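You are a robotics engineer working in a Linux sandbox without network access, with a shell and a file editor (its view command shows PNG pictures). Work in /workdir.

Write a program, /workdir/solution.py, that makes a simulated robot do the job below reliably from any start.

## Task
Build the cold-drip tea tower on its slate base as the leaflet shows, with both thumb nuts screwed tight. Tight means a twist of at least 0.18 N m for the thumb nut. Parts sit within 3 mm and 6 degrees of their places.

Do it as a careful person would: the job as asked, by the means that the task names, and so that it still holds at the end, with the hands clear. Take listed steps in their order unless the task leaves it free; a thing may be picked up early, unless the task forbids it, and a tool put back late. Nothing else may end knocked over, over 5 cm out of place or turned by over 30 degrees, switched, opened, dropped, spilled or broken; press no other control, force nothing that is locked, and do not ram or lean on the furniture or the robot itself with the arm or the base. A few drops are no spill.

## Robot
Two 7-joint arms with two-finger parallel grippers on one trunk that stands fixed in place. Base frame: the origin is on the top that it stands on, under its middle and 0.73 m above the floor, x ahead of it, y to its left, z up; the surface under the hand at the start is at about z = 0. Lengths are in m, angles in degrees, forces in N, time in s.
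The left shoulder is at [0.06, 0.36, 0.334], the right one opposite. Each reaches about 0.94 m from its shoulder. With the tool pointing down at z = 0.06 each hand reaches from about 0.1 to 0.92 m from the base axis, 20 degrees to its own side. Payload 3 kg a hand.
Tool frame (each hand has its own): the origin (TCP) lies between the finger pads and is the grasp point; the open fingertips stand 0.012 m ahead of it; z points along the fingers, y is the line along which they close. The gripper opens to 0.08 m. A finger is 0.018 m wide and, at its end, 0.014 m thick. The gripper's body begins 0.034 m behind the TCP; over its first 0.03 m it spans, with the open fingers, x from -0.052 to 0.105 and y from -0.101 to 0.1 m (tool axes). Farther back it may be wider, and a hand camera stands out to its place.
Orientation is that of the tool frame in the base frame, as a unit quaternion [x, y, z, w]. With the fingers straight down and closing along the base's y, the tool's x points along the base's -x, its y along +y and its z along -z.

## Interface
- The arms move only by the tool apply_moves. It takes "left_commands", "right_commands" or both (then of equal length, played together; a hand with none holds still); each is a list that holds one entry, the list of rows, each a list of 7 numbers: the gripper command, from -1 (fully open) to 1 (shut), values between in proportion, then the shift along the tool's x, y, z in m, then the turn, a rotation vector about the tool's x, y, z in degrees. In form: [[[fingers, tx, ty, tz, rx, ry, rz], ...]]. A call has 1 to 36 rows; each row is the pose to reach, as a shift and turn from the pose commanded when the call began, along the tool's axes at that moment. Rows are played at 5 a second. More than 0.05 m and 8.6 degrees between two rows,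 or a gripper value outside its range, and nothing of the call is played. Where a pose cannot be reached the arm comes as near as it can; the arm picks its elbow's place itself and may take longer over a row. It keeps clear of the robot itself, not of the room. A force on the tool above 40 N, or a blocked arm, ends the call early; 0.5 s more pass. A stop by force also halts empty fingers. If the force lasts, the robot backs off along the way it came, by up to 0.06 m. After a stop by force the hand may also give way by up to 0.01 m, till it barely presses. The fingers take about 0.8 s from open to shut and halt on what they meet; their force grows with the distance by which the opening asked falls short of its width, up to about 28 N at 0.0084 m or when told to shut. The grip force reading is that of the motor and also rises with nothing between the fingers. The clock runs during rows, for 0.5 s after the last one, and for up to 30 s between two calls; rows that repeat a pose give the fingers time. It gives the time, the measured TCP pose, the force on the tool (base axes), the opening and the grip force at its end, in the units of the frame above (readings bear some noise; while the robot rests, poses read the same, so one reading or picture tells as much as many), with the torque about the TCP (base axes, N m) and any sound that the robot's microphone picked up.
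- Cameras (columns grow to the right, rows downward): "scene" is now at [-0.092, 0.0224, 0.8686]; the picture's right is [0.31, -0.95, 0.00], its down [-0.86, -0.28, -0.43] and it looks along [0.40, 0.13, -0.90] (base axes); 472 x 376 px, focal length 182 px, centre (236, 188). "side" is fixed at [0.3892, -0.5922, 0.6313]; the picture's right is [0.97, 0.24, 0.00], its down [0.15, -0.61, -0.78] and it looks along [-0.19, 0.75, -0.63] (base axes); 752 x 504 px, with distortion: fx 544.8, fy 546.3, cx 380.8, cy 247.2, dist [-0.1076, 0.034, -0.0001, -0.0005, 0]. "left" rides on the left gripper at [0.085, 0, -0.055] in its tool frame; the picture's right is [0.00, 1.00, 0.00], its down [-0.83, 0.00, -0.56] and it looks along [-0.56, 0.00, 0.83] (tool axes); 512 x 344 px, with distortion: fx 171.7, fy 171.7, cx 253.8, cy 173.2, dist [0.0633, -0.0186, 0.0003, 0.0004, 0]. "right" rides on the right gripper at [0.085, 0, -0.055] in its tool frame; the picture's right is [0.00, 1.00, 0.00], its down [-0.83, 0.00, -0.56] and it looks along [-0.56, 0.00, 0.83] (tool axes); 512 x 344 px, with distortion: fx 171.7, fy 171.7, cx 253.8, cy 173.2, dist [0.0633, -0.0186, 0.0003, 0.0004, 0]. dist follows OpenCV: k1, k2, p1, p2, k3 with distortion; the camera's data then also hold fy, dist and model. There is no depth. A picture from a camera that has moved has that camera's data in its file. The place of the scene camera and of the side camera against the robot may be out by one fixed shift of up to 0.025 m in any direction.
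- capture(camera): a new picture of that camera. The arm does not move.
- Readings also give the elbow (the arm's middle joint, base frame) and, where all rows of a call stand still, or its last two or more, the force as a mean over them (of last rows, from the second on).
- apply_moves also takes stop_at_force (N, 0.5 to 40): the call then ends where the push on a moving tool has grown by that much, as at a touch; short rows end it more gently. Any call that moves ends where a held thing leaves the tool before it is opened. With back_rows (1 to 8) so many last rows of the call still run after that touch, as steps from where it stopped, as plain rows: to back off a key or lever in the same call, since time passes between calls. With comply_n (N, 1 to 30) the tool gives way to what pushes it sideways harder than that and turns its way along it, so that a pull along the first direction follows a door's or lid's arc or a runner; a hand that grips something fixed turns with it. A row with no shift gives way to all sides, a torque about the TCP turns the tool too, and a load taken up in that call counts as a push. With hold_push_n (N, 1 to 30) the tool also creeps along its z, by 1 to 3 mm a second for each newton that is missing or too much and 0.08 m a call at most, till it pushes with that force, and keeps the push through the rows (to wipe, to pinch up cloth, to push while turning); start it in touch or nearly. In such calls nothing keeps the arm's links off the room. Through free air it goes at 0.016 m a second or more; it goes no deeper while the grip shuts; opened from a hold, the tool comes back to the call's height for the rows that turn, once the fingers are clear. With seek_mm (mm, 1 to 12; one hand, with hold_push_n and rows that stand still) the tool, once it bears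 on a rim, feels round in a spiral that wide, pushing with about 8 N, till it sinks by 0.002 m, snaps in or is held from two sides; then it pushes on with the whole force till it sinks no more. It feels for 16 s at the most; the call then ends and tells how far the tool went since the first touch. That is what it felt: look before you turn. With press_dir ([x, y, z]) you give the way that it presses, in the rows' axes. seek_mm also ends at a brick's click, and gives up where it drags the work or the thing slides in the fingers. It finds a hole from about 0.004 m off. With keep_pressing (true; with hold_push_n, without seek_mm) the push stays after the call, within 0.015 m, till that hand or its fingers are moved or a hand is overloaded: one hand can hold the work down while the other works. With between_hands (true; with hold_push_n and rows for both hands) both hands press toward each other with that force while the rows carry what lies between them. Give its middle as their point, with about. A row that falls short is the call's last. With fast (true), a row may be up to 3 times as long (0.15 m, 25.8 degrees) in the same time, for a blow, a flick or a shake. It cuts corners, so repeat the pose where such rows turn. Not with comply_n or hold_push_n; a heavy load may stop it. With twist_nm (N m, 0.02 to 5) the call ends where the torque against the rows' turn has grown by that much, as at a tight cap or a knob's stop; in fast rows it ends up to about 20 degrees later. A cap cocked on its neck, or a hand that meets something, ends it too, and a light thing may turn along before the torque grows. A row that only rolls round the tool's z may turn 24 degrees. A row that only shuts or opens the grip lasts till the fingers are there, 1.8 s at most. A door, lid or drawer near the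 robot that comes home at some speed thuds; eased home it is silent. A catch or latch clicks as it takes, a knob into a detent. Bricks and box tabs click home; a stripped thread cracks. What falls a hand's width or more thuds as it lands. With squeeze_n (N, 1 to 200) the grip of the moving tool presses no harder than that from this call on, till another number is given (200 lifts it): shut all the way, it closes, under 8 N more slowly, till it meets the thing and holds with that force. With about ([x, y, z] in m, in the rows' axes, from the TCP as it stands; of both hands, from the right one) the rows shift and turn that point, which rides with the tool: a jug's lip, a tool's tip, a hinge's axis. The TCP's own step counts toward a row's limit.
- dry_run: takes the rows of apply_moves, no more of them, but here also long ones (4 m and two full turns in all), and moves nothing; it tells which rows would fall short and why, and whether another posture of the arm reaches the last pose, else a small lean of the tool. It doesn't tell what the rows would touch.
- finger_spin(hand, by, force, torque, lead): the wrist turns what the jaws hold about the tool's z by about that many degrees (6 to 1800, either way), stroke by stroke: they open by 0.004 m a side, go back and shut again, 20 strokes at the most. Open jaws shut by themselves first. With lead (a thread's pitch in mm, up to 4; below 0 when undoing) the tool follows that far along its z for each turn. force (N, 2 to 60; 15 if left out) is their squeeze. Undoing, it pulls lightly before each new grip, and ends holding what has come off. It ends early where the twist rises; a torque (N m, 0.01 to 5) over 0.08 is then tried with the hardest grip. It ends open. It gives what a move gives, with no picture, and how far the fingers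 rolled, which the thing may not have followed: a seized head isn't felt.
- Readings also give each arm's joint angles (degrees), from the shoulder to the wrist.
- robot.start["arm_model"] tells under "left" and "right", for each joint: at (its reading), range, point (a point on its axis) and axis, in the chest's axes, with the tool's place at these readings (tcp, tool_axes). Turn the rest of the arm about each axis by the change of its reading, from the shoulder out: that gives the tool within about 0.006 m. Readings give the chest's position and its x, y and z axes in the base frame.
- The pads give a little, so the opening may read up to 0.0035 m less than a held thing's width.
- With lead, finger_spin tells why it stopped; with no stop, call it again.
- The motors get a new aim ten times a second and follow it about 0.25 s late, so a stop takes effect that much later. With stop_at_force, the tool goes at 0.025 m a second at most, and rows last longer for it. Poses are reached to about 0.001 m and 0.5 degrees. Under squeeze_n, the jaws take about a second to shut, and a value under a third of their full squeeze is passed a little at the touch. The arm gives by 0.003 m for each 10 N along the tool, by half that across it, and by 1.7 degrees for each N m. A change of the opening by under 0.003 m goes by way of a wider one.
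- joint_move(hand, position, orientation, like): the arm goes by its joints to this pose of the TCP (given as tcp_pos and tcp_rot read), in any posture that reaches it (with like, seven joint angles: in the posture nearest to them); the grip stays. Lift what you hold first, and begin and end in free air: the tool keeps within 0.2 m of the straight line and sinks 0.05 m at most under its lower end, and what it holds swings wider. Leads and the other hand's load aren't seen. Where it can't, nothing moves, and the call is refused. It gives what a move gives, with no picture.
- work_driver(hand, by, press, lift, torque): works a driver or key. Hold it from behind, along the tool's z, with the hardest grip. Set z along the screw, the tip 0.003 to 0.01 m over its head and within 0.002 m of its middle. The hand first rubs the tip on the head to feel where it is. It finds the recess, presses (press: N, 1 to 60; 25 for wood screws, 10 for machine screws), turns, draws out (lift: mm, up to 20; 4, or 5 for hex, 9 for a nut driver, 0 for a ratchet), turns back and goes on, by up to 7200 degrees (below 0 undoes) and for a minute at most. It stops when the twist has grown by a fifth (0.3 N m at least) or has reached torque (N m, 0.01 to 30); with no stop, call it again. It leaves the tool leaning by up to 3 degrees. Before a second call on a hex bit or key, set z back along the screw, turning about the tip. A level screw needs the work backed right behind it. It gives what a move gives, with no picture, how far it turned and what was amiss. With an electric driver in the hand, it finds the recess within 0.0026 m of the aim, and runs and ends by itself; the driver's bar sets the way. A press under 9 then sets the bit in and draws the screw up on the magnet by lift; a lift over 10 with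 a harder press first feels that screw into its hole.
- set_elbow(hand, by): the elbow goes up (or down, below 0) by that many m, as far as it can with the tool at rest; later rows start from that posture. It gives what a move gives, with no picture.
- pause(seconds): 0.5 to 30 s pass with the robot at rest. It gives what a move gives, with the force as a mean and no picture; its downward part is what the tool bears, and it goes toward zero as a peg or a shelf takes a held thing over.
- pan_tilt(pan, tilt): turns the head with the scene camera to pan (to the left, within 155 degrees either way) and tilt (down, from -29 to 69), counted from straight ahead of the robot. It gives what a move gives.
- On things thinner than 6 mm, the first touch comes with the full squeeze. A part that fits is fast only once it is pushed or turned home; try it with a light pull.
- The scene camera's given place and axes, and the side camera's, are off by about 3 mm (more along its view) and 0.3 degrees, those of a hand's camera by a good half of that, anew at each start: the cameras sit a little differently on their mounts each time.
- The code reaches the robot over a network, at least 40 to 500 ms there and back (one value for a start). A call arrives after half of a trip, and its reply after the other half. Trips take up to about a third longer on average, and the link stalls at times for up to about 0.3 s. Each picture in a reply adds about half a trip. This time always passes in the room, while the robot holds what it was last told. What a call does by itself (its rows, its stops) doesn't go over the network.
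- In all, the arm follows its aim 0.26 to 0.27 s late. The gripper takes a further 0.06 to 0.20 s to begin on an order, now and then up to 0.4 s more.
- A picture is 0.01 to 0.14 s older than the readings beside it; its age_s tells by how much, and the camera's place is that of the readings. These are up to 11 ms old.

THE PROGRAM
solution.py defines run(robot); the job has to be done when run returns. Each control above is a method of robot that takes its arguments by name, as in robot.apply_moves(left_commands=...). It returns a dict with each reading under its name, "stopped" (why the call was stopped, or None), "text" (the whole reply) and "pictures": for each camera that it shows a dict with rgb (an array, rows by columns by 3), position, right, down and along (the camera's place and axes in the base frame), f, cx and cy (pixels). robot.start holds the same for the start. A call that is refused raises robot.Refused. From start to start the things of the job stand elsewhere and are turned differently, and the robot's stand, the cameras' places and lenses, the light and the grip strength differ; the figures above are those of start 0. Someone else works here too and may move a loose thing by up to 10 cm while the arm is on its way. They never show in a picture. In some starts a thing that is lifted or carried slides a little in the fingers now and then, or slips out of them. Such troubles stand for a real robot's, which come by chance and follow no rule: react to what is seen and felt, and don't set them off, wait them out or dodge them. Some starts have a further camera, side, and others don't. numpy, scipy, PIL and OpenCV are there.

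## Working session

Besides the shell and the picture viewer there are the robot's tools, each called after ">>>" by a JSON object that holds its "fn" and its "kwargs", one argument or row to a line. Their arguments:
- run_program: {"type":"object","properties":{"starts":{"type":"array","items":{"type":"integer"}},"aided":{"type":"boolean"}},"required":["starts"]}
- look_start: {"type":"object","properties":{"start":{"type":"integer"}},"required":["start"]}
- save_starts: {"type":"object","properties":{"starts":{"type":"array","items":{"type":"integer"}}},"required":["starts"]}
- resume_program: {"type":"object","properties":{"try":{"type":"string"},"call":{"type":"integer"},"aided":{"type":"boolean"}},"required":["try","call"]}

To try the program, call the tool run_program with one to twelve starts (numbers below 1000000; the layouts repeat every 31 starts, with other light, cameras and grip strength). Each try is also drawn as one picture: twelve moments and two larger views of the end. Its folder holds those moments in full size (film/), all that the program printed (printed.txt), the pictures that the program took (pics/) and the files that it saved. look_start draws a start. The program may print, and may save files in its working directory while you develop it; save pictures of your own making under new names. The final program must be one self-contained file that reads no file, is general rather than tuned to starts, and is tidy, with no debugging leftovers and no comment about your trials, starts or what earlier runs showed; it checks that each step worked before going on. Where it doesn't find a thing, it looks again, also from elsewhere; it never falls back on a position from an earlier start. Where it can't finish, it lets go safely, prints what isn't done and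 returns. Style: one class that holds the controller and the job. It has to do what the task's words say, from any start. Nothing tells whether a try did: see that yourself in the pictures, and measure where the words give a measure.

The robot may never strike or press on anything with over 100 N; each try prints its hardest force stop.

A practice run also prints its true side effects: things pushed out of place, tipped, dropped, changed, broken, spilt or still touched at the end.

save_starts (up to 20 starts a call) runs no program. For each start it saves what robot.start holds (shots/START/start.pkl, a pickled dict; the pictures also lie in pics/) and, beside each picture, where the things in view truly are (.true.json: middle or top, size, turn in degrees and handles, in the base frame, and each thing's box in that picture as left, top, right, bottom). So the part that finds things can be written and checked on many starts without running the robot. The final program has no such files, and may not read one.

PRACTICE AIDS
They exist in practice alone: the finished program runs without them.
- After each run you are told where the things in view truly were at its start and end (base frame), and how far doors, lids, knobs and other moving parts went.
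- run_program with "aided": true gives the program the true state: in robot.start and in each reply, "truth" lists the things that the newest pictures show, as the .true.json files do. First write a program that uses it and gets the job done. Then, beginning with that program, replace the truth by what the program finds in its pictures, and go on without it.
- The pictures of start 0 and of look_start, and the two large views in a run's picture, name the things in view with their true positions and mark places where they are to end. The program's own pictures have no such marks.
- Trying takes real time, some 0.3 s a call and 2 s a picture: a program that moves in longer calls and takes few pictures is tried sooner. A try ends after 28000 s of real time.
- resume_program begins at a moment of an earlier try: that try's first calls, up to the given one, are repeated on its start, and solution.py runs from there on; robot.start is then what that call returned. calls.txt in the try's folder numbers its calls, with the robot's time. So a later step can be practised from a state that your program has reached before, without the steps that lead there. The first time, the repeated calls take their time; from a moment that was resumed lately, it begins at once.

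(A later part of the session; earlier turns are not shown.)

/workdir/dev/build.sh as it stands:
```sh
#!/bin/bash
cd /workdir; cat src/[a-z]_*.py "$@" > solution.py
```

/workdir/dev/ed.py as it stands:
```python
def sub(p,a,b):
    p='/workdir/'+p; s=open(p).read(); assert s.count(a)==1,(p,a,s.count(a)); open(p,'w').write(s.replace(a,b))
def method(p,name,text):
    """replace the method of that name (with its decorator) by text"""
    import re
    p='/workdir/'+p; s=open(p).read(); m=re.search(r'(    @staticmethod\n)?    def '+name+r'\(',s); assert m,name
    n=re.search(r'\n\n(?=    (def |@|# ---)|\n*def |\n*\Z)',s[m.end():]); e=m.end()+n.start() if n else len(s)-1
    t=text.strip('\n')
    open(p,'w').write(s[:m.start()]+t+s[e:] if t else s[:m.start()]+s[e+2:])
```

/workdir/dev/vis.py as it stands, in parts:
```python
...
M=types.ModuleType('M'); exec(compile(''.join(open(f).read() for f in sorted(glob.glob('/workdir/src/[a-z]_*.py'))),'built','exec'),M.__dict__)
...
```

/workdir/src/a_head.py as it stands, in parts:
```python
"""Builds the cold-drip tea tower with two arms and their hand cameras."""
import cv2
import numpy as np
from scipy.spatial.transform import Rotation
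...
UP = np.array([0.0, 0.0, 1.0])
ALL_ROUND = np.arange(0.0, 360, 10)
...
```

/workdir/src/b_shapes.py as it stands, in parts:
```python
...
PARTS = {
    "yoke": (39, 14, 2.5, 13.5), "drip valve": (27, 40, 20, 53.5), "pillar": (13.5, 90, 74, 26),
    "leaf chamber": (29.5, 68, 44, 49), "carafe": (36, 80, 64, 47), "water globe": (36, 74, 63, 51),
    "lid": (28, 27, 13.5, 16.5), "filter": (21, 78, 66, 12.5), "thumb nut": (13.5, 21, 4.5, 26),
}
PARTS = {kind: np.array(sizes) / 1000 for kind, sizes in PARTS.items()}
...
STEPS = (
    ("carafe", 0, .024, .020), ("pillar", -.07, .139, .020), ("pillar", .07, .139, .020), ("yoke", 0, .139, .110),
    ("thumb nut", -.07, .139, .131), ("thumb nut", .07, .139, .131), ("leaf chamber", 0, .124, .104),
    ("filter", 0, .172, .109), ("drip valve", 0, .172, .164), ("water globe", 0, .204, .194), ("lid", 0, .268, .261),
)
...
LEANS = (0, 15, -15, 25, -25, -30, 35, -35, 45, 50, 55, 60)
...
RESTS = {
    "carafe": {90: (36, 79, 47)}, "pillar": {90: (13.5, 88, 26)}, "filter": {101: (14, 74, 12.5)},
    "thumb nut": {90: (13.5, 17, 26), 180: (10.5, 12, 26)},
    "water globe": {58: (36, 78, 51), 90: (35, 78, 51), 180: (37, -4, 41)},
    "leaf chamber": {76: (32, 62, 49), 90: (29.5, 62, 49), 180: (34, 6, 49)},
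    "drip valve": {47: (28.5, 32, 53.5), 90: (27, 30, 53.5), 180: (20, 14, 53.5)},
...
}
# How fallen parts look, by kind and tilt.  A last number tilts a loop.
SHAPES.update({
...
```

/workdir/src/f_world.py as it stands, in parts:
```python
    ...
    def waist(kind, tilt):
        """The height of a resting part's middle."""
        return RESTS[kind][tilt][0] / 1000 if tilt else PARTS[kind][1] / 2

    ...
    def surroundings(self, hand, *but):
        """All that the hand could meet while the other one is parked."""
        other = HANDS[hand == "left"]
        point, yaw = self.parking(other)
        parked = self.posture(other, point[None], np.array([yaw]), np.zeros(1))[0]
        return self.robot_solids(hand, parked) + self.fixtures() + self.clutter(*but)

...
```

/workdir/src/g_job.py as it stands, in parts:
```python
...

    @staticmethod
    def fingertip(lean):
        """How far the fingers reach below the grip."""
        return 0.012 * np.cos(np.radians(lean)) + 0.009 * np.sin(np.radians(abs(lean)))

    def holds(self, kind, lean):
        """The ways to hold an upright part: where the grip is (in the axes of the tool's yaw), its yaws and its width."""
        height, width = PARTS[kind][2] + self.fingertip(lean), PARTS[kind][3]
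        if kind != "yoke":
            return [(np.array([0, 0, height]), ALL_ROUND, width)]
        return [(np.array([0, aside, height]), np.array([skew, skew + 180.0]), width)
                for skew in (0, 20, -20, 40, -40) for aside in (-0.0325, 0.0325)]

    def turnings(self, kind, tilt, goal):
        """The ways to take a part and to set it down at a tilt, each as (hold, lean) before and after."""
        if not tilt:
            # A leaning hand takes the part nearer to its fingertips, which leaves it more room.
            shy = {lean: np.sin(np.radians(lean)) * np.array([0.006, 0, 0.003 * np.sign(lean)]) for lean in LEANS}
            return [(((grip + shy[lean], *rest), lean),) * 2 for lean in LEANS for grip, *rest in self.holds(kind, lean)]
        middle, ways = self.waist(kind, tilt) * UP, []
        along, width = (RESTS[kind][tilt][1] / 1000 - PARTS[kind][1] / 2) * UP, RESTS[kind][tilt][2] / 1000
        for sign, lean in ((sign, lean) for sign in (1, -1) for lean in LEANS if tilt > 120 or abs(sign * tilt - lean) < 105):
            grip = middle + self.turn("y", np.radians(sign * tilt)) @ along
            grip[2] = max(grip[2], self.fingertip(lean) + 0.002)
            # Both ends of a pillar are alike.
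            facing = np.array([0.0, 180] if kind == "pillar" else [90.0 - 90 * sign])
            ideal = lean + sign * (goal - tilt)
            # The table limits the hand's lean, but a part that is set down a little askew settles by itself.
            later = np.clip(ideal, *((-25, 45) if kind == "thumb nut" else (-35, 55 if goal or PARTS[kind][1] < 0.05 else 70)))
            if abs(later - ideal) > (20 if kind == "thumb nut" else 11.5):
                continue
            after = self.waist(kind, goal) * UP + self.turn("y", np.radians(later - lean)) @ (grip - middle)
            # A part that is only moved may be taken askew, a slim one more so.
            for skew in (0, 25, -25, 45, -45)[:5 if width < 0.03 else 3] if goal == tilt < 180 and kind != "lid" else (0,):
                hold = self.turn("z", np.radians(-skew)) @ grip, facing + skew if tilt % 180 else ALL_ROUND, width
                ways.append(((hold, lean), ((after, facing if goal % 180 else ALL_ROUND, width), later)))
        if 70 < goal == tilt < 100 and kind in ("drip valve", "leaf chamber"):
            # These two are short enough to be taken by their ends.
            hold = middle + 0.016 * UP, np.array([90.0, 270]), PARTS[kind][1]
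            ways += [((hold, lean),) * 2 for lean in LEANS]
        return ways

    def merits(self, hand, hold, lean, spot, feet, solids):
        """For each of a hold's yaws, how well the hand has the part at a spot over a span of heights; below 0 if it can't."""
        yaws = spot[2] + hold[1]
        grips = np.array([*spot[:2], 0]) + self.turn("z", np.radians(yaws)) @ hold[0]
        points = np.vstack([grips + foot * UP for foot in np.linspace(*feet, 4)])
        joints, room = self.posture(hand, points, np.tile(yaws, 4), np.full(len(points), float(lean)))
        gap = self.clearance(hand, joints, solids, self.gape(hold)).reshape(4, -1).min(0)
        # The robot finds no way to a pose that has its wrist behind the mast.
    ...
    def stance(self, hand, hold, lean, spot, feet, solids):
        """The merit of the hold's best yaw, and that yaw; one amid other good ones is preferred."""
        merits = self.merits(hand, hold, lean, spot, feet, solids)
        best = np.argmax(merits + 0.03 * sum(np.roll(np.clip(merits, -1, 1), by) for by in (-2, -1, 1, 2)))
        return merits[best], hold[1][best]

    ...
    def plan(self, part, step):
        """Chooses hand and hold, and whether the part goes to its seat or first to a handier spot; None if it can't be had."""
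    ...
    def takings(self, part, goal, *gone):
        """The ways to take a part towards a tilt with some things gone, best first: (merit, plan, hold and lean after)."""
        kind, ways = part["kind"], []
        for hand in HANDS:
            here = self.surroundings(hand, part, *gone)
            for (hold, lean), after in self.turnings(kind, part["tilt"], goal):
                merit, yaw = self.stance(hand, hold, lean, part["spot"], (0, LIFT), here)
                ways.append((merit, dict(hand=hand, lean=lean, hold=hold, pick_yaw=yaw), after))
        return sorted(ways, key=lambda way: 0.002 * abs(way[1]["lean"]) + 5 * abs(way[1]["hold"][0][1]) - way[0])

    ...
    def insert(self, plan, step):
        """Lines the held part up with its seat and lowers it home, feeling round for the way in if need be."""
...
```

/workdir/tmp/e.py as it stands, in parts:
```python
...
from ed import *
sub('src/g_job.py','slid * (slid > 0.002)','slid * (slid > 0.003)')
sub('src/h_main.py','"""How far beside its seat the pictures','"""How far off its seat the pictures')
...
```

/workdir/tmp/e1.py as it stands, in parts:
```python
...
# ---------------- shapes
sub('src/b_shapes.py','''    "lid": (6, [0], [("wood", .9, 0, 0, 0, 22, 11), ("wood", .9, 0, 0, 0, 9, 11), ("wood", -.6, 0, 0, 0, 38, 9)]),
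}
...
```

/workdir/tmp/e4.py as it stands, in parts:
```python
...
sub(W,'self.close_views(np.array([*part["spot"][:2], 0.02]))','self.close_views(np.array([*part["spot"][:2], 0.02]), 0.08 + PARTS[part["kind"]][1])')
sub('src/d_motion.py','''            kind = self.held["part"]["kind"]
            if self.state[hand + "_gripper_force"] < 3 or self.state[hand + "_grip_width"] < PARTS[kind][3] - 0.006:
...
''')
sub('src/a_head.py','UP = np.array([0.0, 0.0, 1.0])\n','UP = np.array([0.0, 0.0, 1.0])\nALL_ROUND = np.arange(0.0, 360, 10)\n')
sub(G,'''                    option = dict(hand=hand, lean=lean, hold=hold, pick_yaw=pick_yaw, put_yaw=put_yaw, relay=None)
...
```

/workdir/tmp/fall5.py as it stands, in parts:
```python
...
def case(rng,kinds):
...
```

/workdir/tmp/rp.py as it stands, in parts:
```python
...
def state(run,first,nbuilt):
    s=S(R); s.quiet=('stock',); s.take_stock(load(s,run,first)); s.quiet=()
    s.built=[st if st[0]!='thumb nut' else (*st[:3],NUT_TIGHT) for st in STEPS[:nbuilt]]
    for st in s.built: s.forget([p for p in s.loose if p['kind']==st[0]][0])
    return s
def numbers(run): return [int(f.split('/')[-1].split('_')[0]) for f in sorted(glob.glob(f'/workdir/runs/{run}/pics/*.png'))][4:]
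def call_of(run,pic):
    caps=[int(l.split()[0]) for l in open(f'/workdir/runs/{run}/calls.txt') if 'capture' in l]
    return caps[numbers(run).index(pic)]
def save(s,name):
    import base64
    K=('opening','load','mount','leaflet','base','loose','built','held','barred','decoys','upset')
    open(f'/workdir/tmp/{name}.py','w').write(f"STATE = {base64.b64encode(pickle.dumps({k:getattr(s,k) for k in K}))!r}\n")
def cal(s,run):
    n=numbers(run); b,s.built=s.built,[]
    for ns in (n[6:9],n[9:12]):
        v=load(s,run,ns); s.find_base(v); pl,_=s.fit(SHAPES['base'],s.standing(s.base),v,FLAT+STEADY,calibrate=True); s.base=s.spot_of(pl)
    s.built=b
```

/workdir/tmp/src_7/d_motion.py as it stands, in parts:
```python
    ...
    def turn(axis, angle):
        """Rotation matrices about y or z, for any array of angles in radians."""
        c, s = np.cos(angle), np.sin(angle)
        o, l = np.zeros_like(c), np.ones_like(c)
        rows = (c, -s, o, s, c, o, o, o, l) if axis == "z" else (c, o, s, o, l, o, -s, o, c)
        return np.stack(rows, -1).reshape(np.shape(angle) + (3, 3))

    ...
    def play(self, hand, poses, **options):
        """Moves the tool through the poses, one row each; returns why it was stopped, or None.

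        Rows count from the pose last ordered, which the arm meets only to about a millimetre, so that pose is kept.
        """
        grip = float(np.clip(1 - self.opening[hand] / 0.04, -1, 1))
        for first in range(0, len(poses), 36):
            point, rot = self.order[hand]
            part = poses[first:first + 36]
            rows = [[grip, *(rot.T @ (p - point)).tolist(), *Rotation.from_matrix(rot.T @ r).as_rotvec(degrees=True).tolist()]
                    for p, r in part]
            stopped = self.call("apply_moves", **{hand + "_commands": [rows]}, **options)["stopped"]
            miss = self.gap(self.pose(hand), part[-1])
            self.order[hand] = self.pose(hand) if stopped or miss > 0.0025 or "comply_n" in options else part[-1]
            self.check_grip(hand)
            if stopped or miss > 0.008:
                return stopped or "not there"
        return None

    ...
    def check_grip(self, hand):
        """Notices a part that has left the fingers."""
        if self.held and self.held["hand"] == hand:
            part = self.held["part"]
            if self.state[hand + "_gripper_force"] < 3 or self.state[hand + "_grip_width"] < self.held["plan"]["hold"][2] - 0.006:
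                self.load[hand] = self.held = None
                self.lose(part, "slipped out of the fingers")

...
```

```bash
cd /workdir && export OMP_NUM_THREADS=1; rm -rf tmp/src_v3; cp -r src tmp/src_v3; cat > tmp/fall6.py <<'E'
import sys; sys.path[:0]=['dev','tmp']
from fall5 import *
def best(T,part,ways):
    b=-9
    for h in M.HANDS:
        here=T.surroundings(h,part)
        for hold,lean in ways: b=max(b,T.stance(h,hold,lean,part['spot'],(0,M.LIFT),here)[0])
    return b
def grips(T,along,z,yaws,w,leans):
    return [((T.turn('z',np.radians(-y))@np.array([along/1000,0,max(z/1000,T.fingertip(l)+.002)]),np.array([float(y)]),w/1000),l) for y0 in yaws for y in (y0,y0+180) for l in leans]
L=(0,15,-15,25,-25,35)
rng=np.random.default_rng(int(sys.argv[1])); N=int(sys.argv[2]); i=0
while i<N:
    c=case(rng,sys.argv[3:])
    if not c: continue
    i+=1; n,T,part,step=c; k=part['kind']
    if part['tilt']==180: continue
    al={'filter':34,'pillar':43,'thumb nut':6.5}[k]; w={'filter':12.5}.get(k,26)
    if best(T,part,grips(T,al,14,(0,),w,(0,)))>.3: continue
    b=T.takings(part,part['tilt'])[0][0]
    if b>.3: continue
    o={}
    o['lean15']=best(T,part,sum((grips(T,a,14,(0,25,-25,45,-45),w,(15,-15)) for a in ((al,-al) if k=='pillar' else (al,))),[]))
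    o['lean25']=best(T,part,sum((grips(T,a,14,(0,25,-25,45,-45),w,(25,-25)) for a in ((al,-al) if k=='pillar' else (al,))),[]))
    if k=='filter':
        o['rim']=best(T,part,grips(T,-34,21,(0,),41,L)); o['face']=best(T,part,grips(T,-31,38,(90,),7,L)); o['face25']=best(T,part,grips(T,-31,38,(65,115),7,L))
        o['stem']=best(T,part,grips(T,-10,14,(0,25,-25),10,L))
    if k=='pillar':
        o['mid']=best(T,part,grips(T,0,14,(0,25,-25),19,L)); o['mid45']=best(T,part,grips(T,0,14,(45,-45),35,L)); o['end60']=best(T,part,grips(T,43,14,(60,-60),50,L)+grips(T,-43,14,(60,-60),50,L))
    if k=='thumb nut': o['ends']=best(T,part,grips(T,0,14,(90,),21,L))
    print(i,n,k,part['spot'],'%.2f'%b,{a:round(float(v),2) for a,v in o.items()},flush=True)
print('done',N)
E
(timeout 300 python3 tmp/fall6.py 11 300 filter > tmp/f6a.txt 2>&1 &) ; timeout 300 python3 tmp/fall6.py 12 400 pillar "thumb nut" > tmp/f6b.txt 2>&1; sleep 20; cat tmp/f6a.txt tmp/f6b.txt
```

```text
5 9 filter [  0.47  -0.15 322.47] 0.15 {'lean15': 1.03, 'lean25': 0.88, 'rim': 1.03, 'face': 1.04, 'face25': 1.05, 'stem': 1.04}
12 9 filter [ 0.35 -0.06 49.64] -0.47 {'lean15': -0.25, 'lean25': 0.05, 'rim': -1.36, 'face': 1.02, 'face25': 1.04, 'stem': 0.43}
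21 23 filter [  0.22  -0.27 238.81] -0.35 {'lean15': 0.97, 'lean25': 0.24, 'rim': -0.91, 'face': 0.44, 'face25': 0.91, 'stem': -0.15}
23 25 filter [  0.36   0.05 248.97] 0.27 {'lean15': 1.03, 'lean25': 1.03, 'rim': 1.05, 'face': 1.05, 'face25': 1.05, 'stem': 1.04}
25 15 filter [  0.19   0.24 138.53] -0.50 {'lean15': 0.82, 'lean25': 1.03, 'rim': 0.12, 'face': -0.34, 'face25': 0.53, 'stem': 0.87}
28 23 filter [  0.22  -0.36 145.9 ] -2.26 {'lean15': -2.02, 'lean25': -1.68, 'rim': -1.8, 'face': -0.56, 'face25': -0.56, 'stem': -0.68}
45 29 filter [  0.14   0.02 283.14] -0.44 {'lean15': -0.0, 'lean25': 0.39, 'rim': 0.02, 'face': 0.72, 'face25': 1.04, 'stem': 0.72}
51 9 filter [ 0.4  -0.06 60.22] -0.25 {'lean15': 0.47, 'lean25': 0.61, 'rim': 1.03, 'face': 0.09, 'face25': 1.03, 'stem': 1.04}
55 27 filter [  0.38   0.08 352.84] -0.73 {'lean15': 0.66, 'lean25': 1.03, 'rim': 1.03, 'face': 0.59, 'face25': 1.05, 'stem': 1.03}
86 29 filter [  0.14  -0.   197.83] -1.45 {'lean15': -0.44, 'lean25': -0.39, 'rim': -0.29, 'face': 0.01, 'face25': 0.69, 'stem': 0.82}
87 0 filter [  0.14   0.12 244.54] 0.18 {'lean15': 1.03, 'lean25': 0.36, 'rim': 0.72, 'face': 0.5, 'face25': 1.04, 'stem': 0.96}
90 26 filter [  0.07   0.15 183.67] -0.37 {'lean15': 0.24, 'lean25': 0.39, 'rim': -0.13, 'face': 0.64, 'face25': 0.61, 'stem': 0.48}
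104 29 filter [ 0.19  0.06 51.78] -0.36 {'lean15': 0.95, 'lean25': 0.02, 'rim': 1.03, 'face': 1.02, 'face25': 0.04, 'stem': 1.03}
105 24 filter [ 0.37 -0.15 43.9 ] -0.26 {'lean15': 0.66, 'lean25': 1.03, 'rim': 1.03, 'face': 1.03, 'face25': 1.05, 'stem': 1.03}
109 4 filter [  0.36  -0.16 105.07] 0.07 {'lean15': 0.95, 'lean25': 1.04, 'rim': 1.04, 'face': 0.62, 'face25': 1.01, 'stem': 1.03}
149 24 filter [ 0.38 -0.16 34.54] 0.20 {'lean15': 0.93, 'lean25': 1.04, 'rim': 1.04, 'face': 1.05, 'face25': 1.05, 'stem': 1.04}
150 22 filter [  0.19  -0.25 271.86] -0.71 {'lean15': 0.6, 'lean25': 1.03, 'rim': 1.04, 'face': 1.05, 'face25': 1.04, 'stem': 1.04}
160 13 filter [  0.41   0.22 199.02] -0.84 {'lean15': 0.52, 'lean25': 0.9, 'rim': 1.05, 'face': 1.03, 'face25': 1.05, 'stem': 1.04}
163 14 filter [  0.19  -0.26 152.92] -0.04 {'lean15': 0.95, 'lean25': 1.03, 'rim': 1.04, 'face': 1.05, 'face25': 1.05, 'stem': 1.04}
169 23 filter [  0.22  -0.31 241.13] -1.33 {'lean15': -0.81, 'lean25': -0.57, 'rim': -1.18, 'face': 0.11, 'face25': 0.67, 'stem': 0.53}
189 13 filter [  0.43   0.18 142.32] -0.86 {'lean15': 1.03, 'lean25': 1.03, 'rim': 1.04, 'face': 1.04, 'face25': 1.05, 'stem': 1.04}
193 29 filter [  0.18   0.09 326.7 ] -0.46 {'lean15': 0.85, 'lean25': -0.2, 'rim': 1.04, 'face': 1.03, 'face25': 1.04, 'stem': 1.04}
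196 11 filter [ 0.27 -0.23 55.13] 0.15 {'lean15': 0.97, 'lean25': 1.02, 'rim': 0.82, 'face': 1.03, 'face25': 1.04, 'stem': 1.03}
199 4 filter [  0.4   -0.17 125.99] 0.02 {'lean15': 0.9, 'lean25': 1.03, 'rim': 0.48, 'face': 1.04, 'face25': 1.05, 'stem': 1.03}
208 17 filter [  0.24  -0.13 293.81] 0.24 {'lean15': 1.03, 'lean25': 0.62, 'rim': 0.39, 'face': 1.04, 'face25': 1.05, 'stem': 0.95}
209 6 filter [  0.39  -0.19 146.34] -0.19 {'lean15': 0.57, 'lean25': 0.6, 'rim': 0.98, 'face': 1.03, 'face25': 1.04, 'stem': 1.02}
210 6 filter [  0.36  -0.22 281.49] 0.11 {'lean15': 1.02, 'lean25': 1.02, 'rim': 0.46, 'face': 0.36, 'face25': 0.52, 'stem': 0.95}
211 17 filter [  0.44  -0.2  159.27] 0.01 {'lean15': 0.82, 'lean25': 1.03, 'rim': 1.04, 'face': 0.58, 'face25': 1.05, 'stem': 1.05}
212 0 filter [  0.09   0.13 291.28] 0.16 {'lean15': 1.03, 'lean25': 0.67, 'rim': 0.35, 'face': -0.17, 'face25': 0.52, 'stem': 1.03}
219 13 filter [  0.4    0.28 143.13] -0.09 {'lean15': 1.03, 'lean25': 1.03, 'rim': 1.05, 'face': 1.05, 'face25': 1.05, 'stem': 1.05}
255 2 filter [ 0.26 -0.13 48.23] -0.72 {'lean15': 0.66, 'lean25': 1.03, 'rim': 1.04, 'face': 1.04, 'face25': 1.05, 'stem': 1.04}
257 23 filter [  0.24  -0.26 313.12] -0.62 {'lean15': 0.66, 'lean25': 0.1, 'rim': 0.35, 'face': -0.04, 'face25': 1.03, 'stem': 0.42}
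259 29 filter [  0.11   0.09 268.51] -0.63 {'lean15': 0.42, 'lean25': 1.03, 'rim': 1.03, 'face': 1.04, 'face25': 1.05, 'stem': 1.04}
260 23 filter [  0.19  -0.3  290.87] -0.57 {'lean15': -1.2, 'lean25': -1.04, 'rim': -1.97, 'face': 1.03, 'face25': 0.73, 'stem': -0.61}
262 27 filter [  0.23   0.37 197.05] -2.99 {'lean15': -1.44, 'lean25': -1.47, 'rim': 0.49, 'face': -0.88, 'face25': -0.24, 'stem': -0.04}
266 23 filter [ 0.24 -0.26 64.69] 0.11 {'lean15': 0.21, 'lean25': -0.37, 'rim': -1.27, 'face': -0.47, 'face25': 0.67, 'stem': -0.14}
269 9 filter [  0.38  -0.04 126.11] -0.69 {'lean15': -0.11, 'lean25': -0.8, 'rim': 0.06, 'face': 0.87, 'face25': 1.03, 'stem': 1.03}
270 0 filter [  0.11   0.1  268.19] -0.71 {'lean15': 0.9, 'lean25': 1.03, 'rim': 0.53, 'face': 1.04, 'face25': 1.04, 'stem': 0.91}
271 10 filter [  0.17  -0.26 199.2 ] -2.46 {'lean15': -1.15, 'lean25': -0.41, 'rim': 0.67, 'face': -0.1, 'face25': 1.03, 'stem': 1.03}
272 21 filter [  0.29  -0.19 216.18] 0.16 {'lean15': 1.03, 'lean25': 1.03, 'rim': 0.94, 'face': 1.05, 'face25': 1.05, 'stem': 1.03}
281 23 filter [  0.23  -0.33 138.26] -0.86 {'lean15': -1.21, 'lean25': -0.6, 'rim': -1.18, 'face': -0.56, 'face25': -0.23, 'stem': -0.53}
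284 23 filter [ 0.22 -0.33  5.02] -0.33 {'lean15': -0.21, 'lean25': -0.78, 'rim': -1.5, 'face': -3.34, 'face25': -0.81, 'stem': -0.72}
286 0 filter [  0.09   0.15 170.48] -0.21 {'lean15': 0.48, 'lean25': 0.49, 'rim': 1.03, 'face': 0.78, 'face25': 1.03, 'stem': 1.04}
296 25 filter [  0.36  -0.01 197.65] -0.04 {'lean15': 0.99, 'lean25': 0.94, 'rim': 1.05, 'face': 1.05, 'face25': 1.05, 'stem': 1.05}
298 9 filter [  0.44  -0.1  103.26] -0.34 {'lean15': 0.67, 'lean25': 1.03, 'rim': 0.5, 'face': 1.03, 'face25': 1.05, 'stem': 0.87}
done 300
4 0 pillar [  0.48   0.23 185.73] -0.05 {'lean15': 0.77, 'lean25': 0.55, 'mid': 0.36, 'mid45': 0.74, 'end60': 1.03}
7 3 pillar [  0.1    0.1  137.03] 0.14 {'lean15': 0.14, 'lean25': 0.21, 'mid': 0.15, 'mid45': 0.59, 'end60': 1.03}
11 30 thumb nut [  0.05   0.24 157.15] -2.31 {'lean15': -1.45, 'lean25': -0.75, 'ends': -1.16}
26 5 pillar [  0.33   0.35 122.79] 0.24 {'lean15': 0.75, 'lean25': 0.59, 'mid': 1.03, 'mid45': 0.18, 'end60': 0.67}
39 17 pillar [ 0.04  0.19 71.76] -0.13 {'lean15': -0.0, 'lean25': -0.13, 'mid': -0.19, 'mid45': -0.25, 'end60': 0.29}
42 27 pillar [  0.21   0.39 297.23] 0.17 {'lean15': -0.13, 'lean25': -0.66, 'mid': -0.17, 'mid45': 0.18, 'end60': -0.25}
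51 23 thumb nut [ 0.57 -0.28 64.21] -1.30 {'lean15': -0.79, 'lean25': -0.05, 'ends': -2.01}
53 7 pillar [  0.07   0.14 101.83] -0.10 {'lean15': 0.63, 'lean25': 1.03, 'mid': 0.72, 'mid45': 0.76, 'end60': 1.03}
64 6 thumb nut [  0.38   0.1  270.15] -0.04 {'lean15': 0.75, 'lean25': 1.02, 'ends': -0.46}
68 20 thumb nut [ 0.18  0.3  77.15] -0.05 {'lean15': -1.48, 'lean25': -1.12, 'ends': -1.29}
88 8 thumb nut [  0.21   0.17 215.72] -0.14 {'lean15': -0.08, 'lean25': -0.36, 'ends': 0.05}
106 17 pillar [ 0.07  0.18 59.26] 0.00 {'lean15': 0.89, 'lean25': 0.54, 'mid': 0.08, 'mid45': 0.07, 'end60': 0.61}
120 4 thumb nut [  0.65  -0.27 135.6 ] -2.40 {'lean15': -1.11, 'lean25': -0.37, 'ends': -1.65}
126 25 thumb nut [  0.25   0.43 258.01] -0.25 {'lean15': -0.25, 'lean25': -0.25, 'ends': -0.25}
166 10 thumb nut [ 0.13  0.19 80.76] 0.29 {'lean15': -0.22, 'lean25': -0.48, 'ends': -0.25}
179 15 thumb nut [  0.29   0.44 215.75] -0.21 {'lean15': -0.21, 'lean25': 0.44, 'ends': 0.47}
184 12 pillar [  0.03  -0.19 105.98] -0.24 {'lean15': 0.14, 'lean25': -0.07, 'mid': -0.17, 'mid45': -0.25, 'end60': 0.12}
185 13 pillar [  0.06   0.16 259.36] -0.07 {'lean15': 1.02, 'lean25': 1.03, 'mid': 0.12, 'mid45': -0.25, 'end60': 1.03}
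186 16 pillar [  0.08   0.11 351.48] 0.11 {'lean15': 0.28, 'lean25': 1.03, 'mid': 0.76, 'mid45': 0.17, 'end60': 1.03}
207 17 pillar [  0.05   0.13 189.6 ] 0.13 {'lean15': 0.13, 'lean25': 0.59, 'mid': 0.83, 'mid45': 0.8, 'end60': -0.15}
234 7 pillar [ 0.05  0.2  98.95] 0.01 {'lean15': 0.03, 'lean25': -0.05, 'mid': 0.57, 'mid45': 0.57, 'end60': 0.46}
257 21 thumb nut [  0.2    0.31 165.79] -0.79 {'lean15': 0.48, 'lean25': 1.03, 'ends': -2.76}
258 13 thumb nut [  0.23   0.35 104.54] 0.04 {'lean15': 0.05, 'lean25': -0.25, 'ends': -1.28}
263 0 thumb nut [  0.19   0.2  163.78] 0.14 {'lean15': 0.09, 'lean25': -0.5, 'ends': -0.98}
279 0 thumb nut [  0.24   0.23 356.34] -0.57 {'lean15': -0.47, 'lean25': -0.94, 'ends': 0.12}
282 2 thumb nut [  0.1    0.25 196.21] -0.78 {'lean15': -1.87, 'lean25': -1.17, 'ends': -0.64}
285 8 thumb nut [  0.13   0.21 333.62] -0.85 {'lean15': -1.12, 'lean25': -1.12, 'ends': -0.45}
290 13 thumb nut [  0.27   0.5  124.29] -0.25 {'lean15': -0.23, 'lean25': 0.29, 'ends': 0.33}
295 17 thumb nut [  0.12  -0.03 146.37] -0.31 {'lean15': -0.21, 'lean25': -0.16, 'ends': -1.28}
299 25 thumb nut [  0.21   0.44 283.85] -0.13 {'lean15': -3.28, 'lean25': -0.25, 'ends': -0.25}
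300 8 thumb nut [  0.14   0.24 266.82] -0.53 {'lean15': -0.99, 'lean25': -0.93, 'ends': -1.12}
314 2 thumb nut [  0.03   0.22 241.4 ] 0.09 {'lean15': -1.63, 'lean25': -2.33, 'ends': -2.03}
315 3 thumb nut [ 0.21 -0.09 94.38] -0.02 {'lean15': 0.82, 'lean25': 1.04, 'ends': 1.03}
366 1 thumb nut [  0.38   0.07 343.83] -0.25 {'lean15': -0.62, 'lean25': -1.05, 'ends': -2.1}
386 9 thumb nut [  0.2   -0.11 105.33] -0.24 {'lean15': 0.31, 'lean25': 0.86, 'ends': 0.31}
done 400
```

```bash
cd /workdir && export OMP_NUM_THREADS=1; python3 - <<'E'
import sys; sys.path.insert(0,'dev')
from ed import *
sub('src/b_shapes.py','''# How fallen parts look''','''# A second grip by which a lying part can be moved, in mm: its place on the axis, its width and its height over the axis.
SHAFTS = {"filter": [(39, 4.6, 6)]}
# How fallen parts look''')
method('src/g_job.py','turnings','''
    def turnings(self, kind, tilt, goal):
        """The ways to take a part and to set it down at a tilt, each as (hold, lean) before and after."""
        if not tilt:
            # A leaning hand takes the part nearer to its fingertips, which leaves it more room.
            shy = {lean: np.sin(np.radians(lean)) * np.array([0.006, 0, 0.003 * np.sign(lean)]) for lean in LEANS}
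            return [(((grip + shy[lean], *rest), lean),) * 2 for lean in LEANS for grip, *rest in self.holds(kind, lean)]
        middle, ways = self.waist(kind, tilt) * UP, []
        # A part that is only moved may be taken askew; a slim one more so, and with the hand leaning over it.
        moved = goal == tilt < 180 and kind != "lid"
        slim = moved and RESTS[kind][tilt][2] < 30
        skews = (0, 25, -25, 45, -45)[:1 + 2 * moved + 2 * slim]
        places = np.array([(*RESTS[kind][tilt][1:], 0)] + SHAFTS.get(kind, []) * moved) / 1000
        for (along, width, over), sign, lean in product(places, (1, -1), LEANS):
            if tilt <= 120 and abs(sign * tilt - lean) >= (120 if slim else 105):
                continue
            grip = middle + self.turn("y", np.radians(sign * tilt)) @ ((along - PARTS[kind][1] / 2) * UP)
            grip[2] = max(grip[2] + over, self.fingertip(lean) + 0.002)
            # Both ends of a pillar are alike.
            facing = np.array([0.0, 180] if kind == "pillar" else [90.0 - 90 * sign])
            ideal = lean + sign * (goal - tilt)
            # The table limits the hand's lean, but a part that is set down a little askew settles by itself.
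            later = np.clip(ideal, *((-25, 45) if kind == "thumb nut" else (-35, 55 if goal or PARTS[kind][1] < 0.05 else 70)))
            if abs(later - ideal) > (20 if kind == "thumb nut" else 11.5):
                continue
            after = self.waist(kind, goal) * UP + self.turn("y", np.radians(later - lean)) @ (grip - middle)
            for skew in skews:
                yaws = facing + skew if tilt % 180 else ALL_ROUND
                hold = self.turn("z", np.radians(-skew)) @ grip, yaws, width, 0.011 * np.sin(np.radians(abs(skew)))
                ways.append(((hold, lean), ((after, facing if goal % 180 else ALL_ROUND, width), later)))
        if 70 < goal == tilt < 100 and kind in ("drip valve", "leaf chamber"):
            # These two are short enough to be taken by their ends.
            hold = middle + 0.016 * UP, np.array([90.0, 270]), PARTS[kind][1]
            ways += [((hold, lean),) * 2 for lean in LEANS]
        return ways
''')
method('src/g_job.py','gape','''
    @staticmethod
    def gape(hold):
        """How wide the fingers open for a hold; one that is askew names what it needs beyond its width."""
        return min(sum(hold[2:]) + 0.02, 0.08)
''')
sub('src/g_job.py','5 * abs(way[1]["hold"][0][1])','20 * sum(way[1]["hold"][3:])')
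sub('src/a_head.py','import cv2\n','from itertools import product\n\nimport cv2\n')
sub('src/d_motion.py','''            part = self.held["part"]
            if self.state[hand + "_gripper_force"] < 3 or self.state[hand + "_grip_width"] < self.held["plan"]["hold"][2] - 0.006:''','''            part, least = self.held["part"], max(self.held["plan"]["hold"][2] - 0.006, 0.0007)
            if self.state[hand + "_gripper_force"] < 3 or self.state[hand + "_grip_width"] < least:''')
E
cd tmp; cat > t22.py <<'E'
from rp import *
import base64,time
run='056_start1054'
s=state(run,numbers(run)[:6],7); s.quiet=('basemet',); cal(s,run)
part=[p for p in s.loose if p['kind']=='filter'][0]
part.update(spot=np.array([.076,.133,109.]),tilt=101,unsure=True); s.upset={'filter'}
save(s,'st1054')
for m,p,a in s.takings(part,101)[:8]: print(round(m,2),p['hand'],p['lean'],p['pick_yaw'],p['hold'])
t=time.time(); print(s.plan(part,STEPS[7]),time.time()-t)
n=numbers(run); print([(p,call_of(run,p)) for p in n if 380<p<500])
E
python3 t22.py; sed -n '395,450p' ../runs/056_start1054/calls.txt | tr '\n' ';' | sed 's/apply_moves/m/g'
```

```text
1.03 right -15 135.0 (array([0.  , 0.  , 0.02]), array([135.]), np.float64(0.0046), np.float64(0.007778174593052021))
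1.01 right -15 45.0 (array([ 0.024, -0.024,  0.016]), array([45.]), np.float64(0.0125), np.float64(0.007778174593052021))
1.01 right 15 225.0 (array([-0.024,  0.024,  0.016]), array([225.]), np.float64(0.0125), np.float64(0.007778174593052021))
0.75 right 25 -45.0 (array([0.  , 0.  , 0.02]), array([-45.]), np.float64(0.0046), np.float64(0.007778174593052021))
0.75 right -25 135.0 (array([0.  , 0.  , 0.02]), array([135.]), np.float64(0.0046), np.float64(0.007778174593052021))
0.68 right 15 -45.0 (array([0.  , 0.  , 0.02]), array([-45.]), np.float64(0.0046), np.float64(0.007778174593052021))
0.55 right 15 -25.0 (array([0.  , 0.  , 0.02]), array([-25.]), np.float64(0.0046), np.float64(0.004648800879147694))
0.29 right -15 155.0 (array([0.  , 0.  , 0.02]), array([155.]), np.float64(0.0046), np.float64(0.004648800879147694))
{'hand': 'right', 'lean': -15, 'hold': (array([0.  , 0.  , 0.02]), array([135.]), np.float64(0.0046), np.float64(0.007778174593052021)), 'pick_yaw': np.float64(135.0), 'relay': {'hand': 'right', 'hold': (array([0.  , 0.  , 0.02]), array([180.]), np.float64(0.0046)), 'lean': np.int64(-15), 'tilt': 101, 'spot': array([  0.54,  -0.38, 225.  ]), 'yaw': np.float64(180.0)}} 2.3698949813842773
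[(382, 332), (384, 334), (389, 339), (393, 343), (396, 346), (403, 353), (406, 356), (408, 358), (413, 363), (426, 375), (429, 378), (432, 381), (436, 384), (446, 394), (449, 397), (453, 400), (457, 404), (467, 414), (471, 417), (474, 420), (477, 423), (487, 433), (490, 436), (494, 439), (498, 443)]
395 1000.8 s m;396 1002.1 s joint_move;397 1002.2 s capture;398 1012.4 s m;399 1013.5 s joint_move;400 1013.7 s capture;401 1021.9 s m;402 1023.4 s m;403 1024.3 s joint_move;404 1024.5 s capture;405 1028.6 s m;406 1036.6 s m;407 1045.2 s m;408 1047.2 s m;409 1049.0 s joint_move;410 1050.8 s joint_move;411 1058.8 s m;412 1061.0 s m;413 1063.4 s joint_move;414 1063.5 s capture;415 1066.5 s m;416 1067.5 s joint_move;417 1067.6 s capture;418 1072.0 s m;419 1074.0 s joint_move;420 1074.2 s capture;421 1077.6 s m;422 1078.9 s joint_move;423 1079.0 s capture;424 1087.3 s m;425 1091.0 s m;426 1094.2 s joint_move;427 1095.3 s joint_move;428 1097.0 s joint_move;429 1104.8 s m;430 1109.1 s m;431 1110.9 s joint_move;432 1112.6 s joint_move;433 1112.7 s capture;434 1116.1 s m;435 1117.4 s joint_move;436 1117.5 s capture;437 1128.0 s m;438 1129.1 s joint_move;439 1129.2 s capture;440 1137.5 s m;441 1138.9 s m;442 1139.9 s joint_move;443 1140.0 s capture;444 1144.2 s m;445 1152.1 s m;446 1160.0 s m;447 1161.2 s m;448 1163.0 s joint_move;449 1164.9 s joint_move;450 1172.8 s m;
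```

```bash
cd /workdir && dev/build.sh dev/harness.py tmp/st1054.py && python3 -c "compile(open('solution.py').read(),'s','exec')" && cat dev/lg.sh
```

```text
#!/bin/bash
# lg.sh run from to : compact log
sed -E "s/ T \[[^]]*\]//; s/'stop_at_force'/saf/; s/, the force on the tool changed.*/ TOUCH/; s/\{'(left|right) hand out of reach, approached as far as the arm can'/{OOR/; s/, /,/g" /workdir/runs/$1/log.txt | awk -v a=${2:-0} -v b=${3:-99999} '($1+0>=a && $1+0<=b && $1 ~ /^[0-9]+$/) || ($1 !~ /^[0-9]+$/ && b==99999)' | grep -v -E " PIC | MISS " | cut -c1-${W:-190}
```

>>> {"fn": "resume_program", "kwargs": {
  "try": "056_start1054",
  "call": 423,
  "aided": true
}}

```text
start 1054: the program ran to its end; ended at 1437 s after 182 calls; force stops 0; side effects: none; picture: runs/057_start1054/film.png
truly, at the start (base frame, m): slate base middle [0.312, 0.151, 0.07], turned 3.0 degrees; carafe middle [0.395, 0.427, 0.04], turned 48.0 degrees; pillar middle [0.485, 0.234, 0.045], turned -172.0 degrees; pillar middle [0.32, -0.097, 0.045], turned 85.0 degrees; yoke middle [0.406, 0.312, 0.007], turned -3.0 degrees; leaf chamber middle [0.208, 0.353, 0.034], turned 102.0 degrees; filter middle [0.097, 0.07, 0.039], turned 20.0 degrees; drip valve middle [0.319, -0.002, 0.02], turned 145.0 degrees; water globe middle [0.475, 0.122, 0.037], turned -102.0 degrees; globe lid middle [0.432, -0.155, 0.014], turned 94.0 degrees; thumb nut middle [0.155, 0.199, 0.011], turned 64.0 degrees; thumb nut middle [0.18, -0.154, 0.011], turned -154.0 degrees; leaflet middle [0.645, 0.165, 0.133], turned -92.0 degrees
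truly, at the end (base frame, m): slate base middle [0.31, 0.152, 0.07], turned 3.0 degrees; carafe middle [0.31, 0.151, 0.06], turned 2.0 degrees; pillar middle [0.24, 0.148, 0.065], turned -149.0 degrees; pillar middle [0.38, 0.155, 0.065], turned 48.0 degrees; yoke middle [0.31, 0.152, 0.117], turned 3.0 degrees; leaf chamber middle [0.31, 0.152, 0.138], turned 96.0 degrees; filter middle [0.31, 0.153, 0.148], turned 169.0 degrees; drip valve middle [0.31, 0.151, 0.184], turned 157.0 degrees; water globe middle [0.31, 0.151, 0.231], turned 171.0 degrees; globe lid middle [0.31, 0.151, 0.274], turned 127.0 degrees; thumb nut middle [0.24, 0.148, 0.134], turned 139.0 degrees; thumb nut middle [0.38, 0.155, 0.134], turned -130.0 degrees
The tower is built and both thumb nuts are tight.
built 11 cpu 15
```

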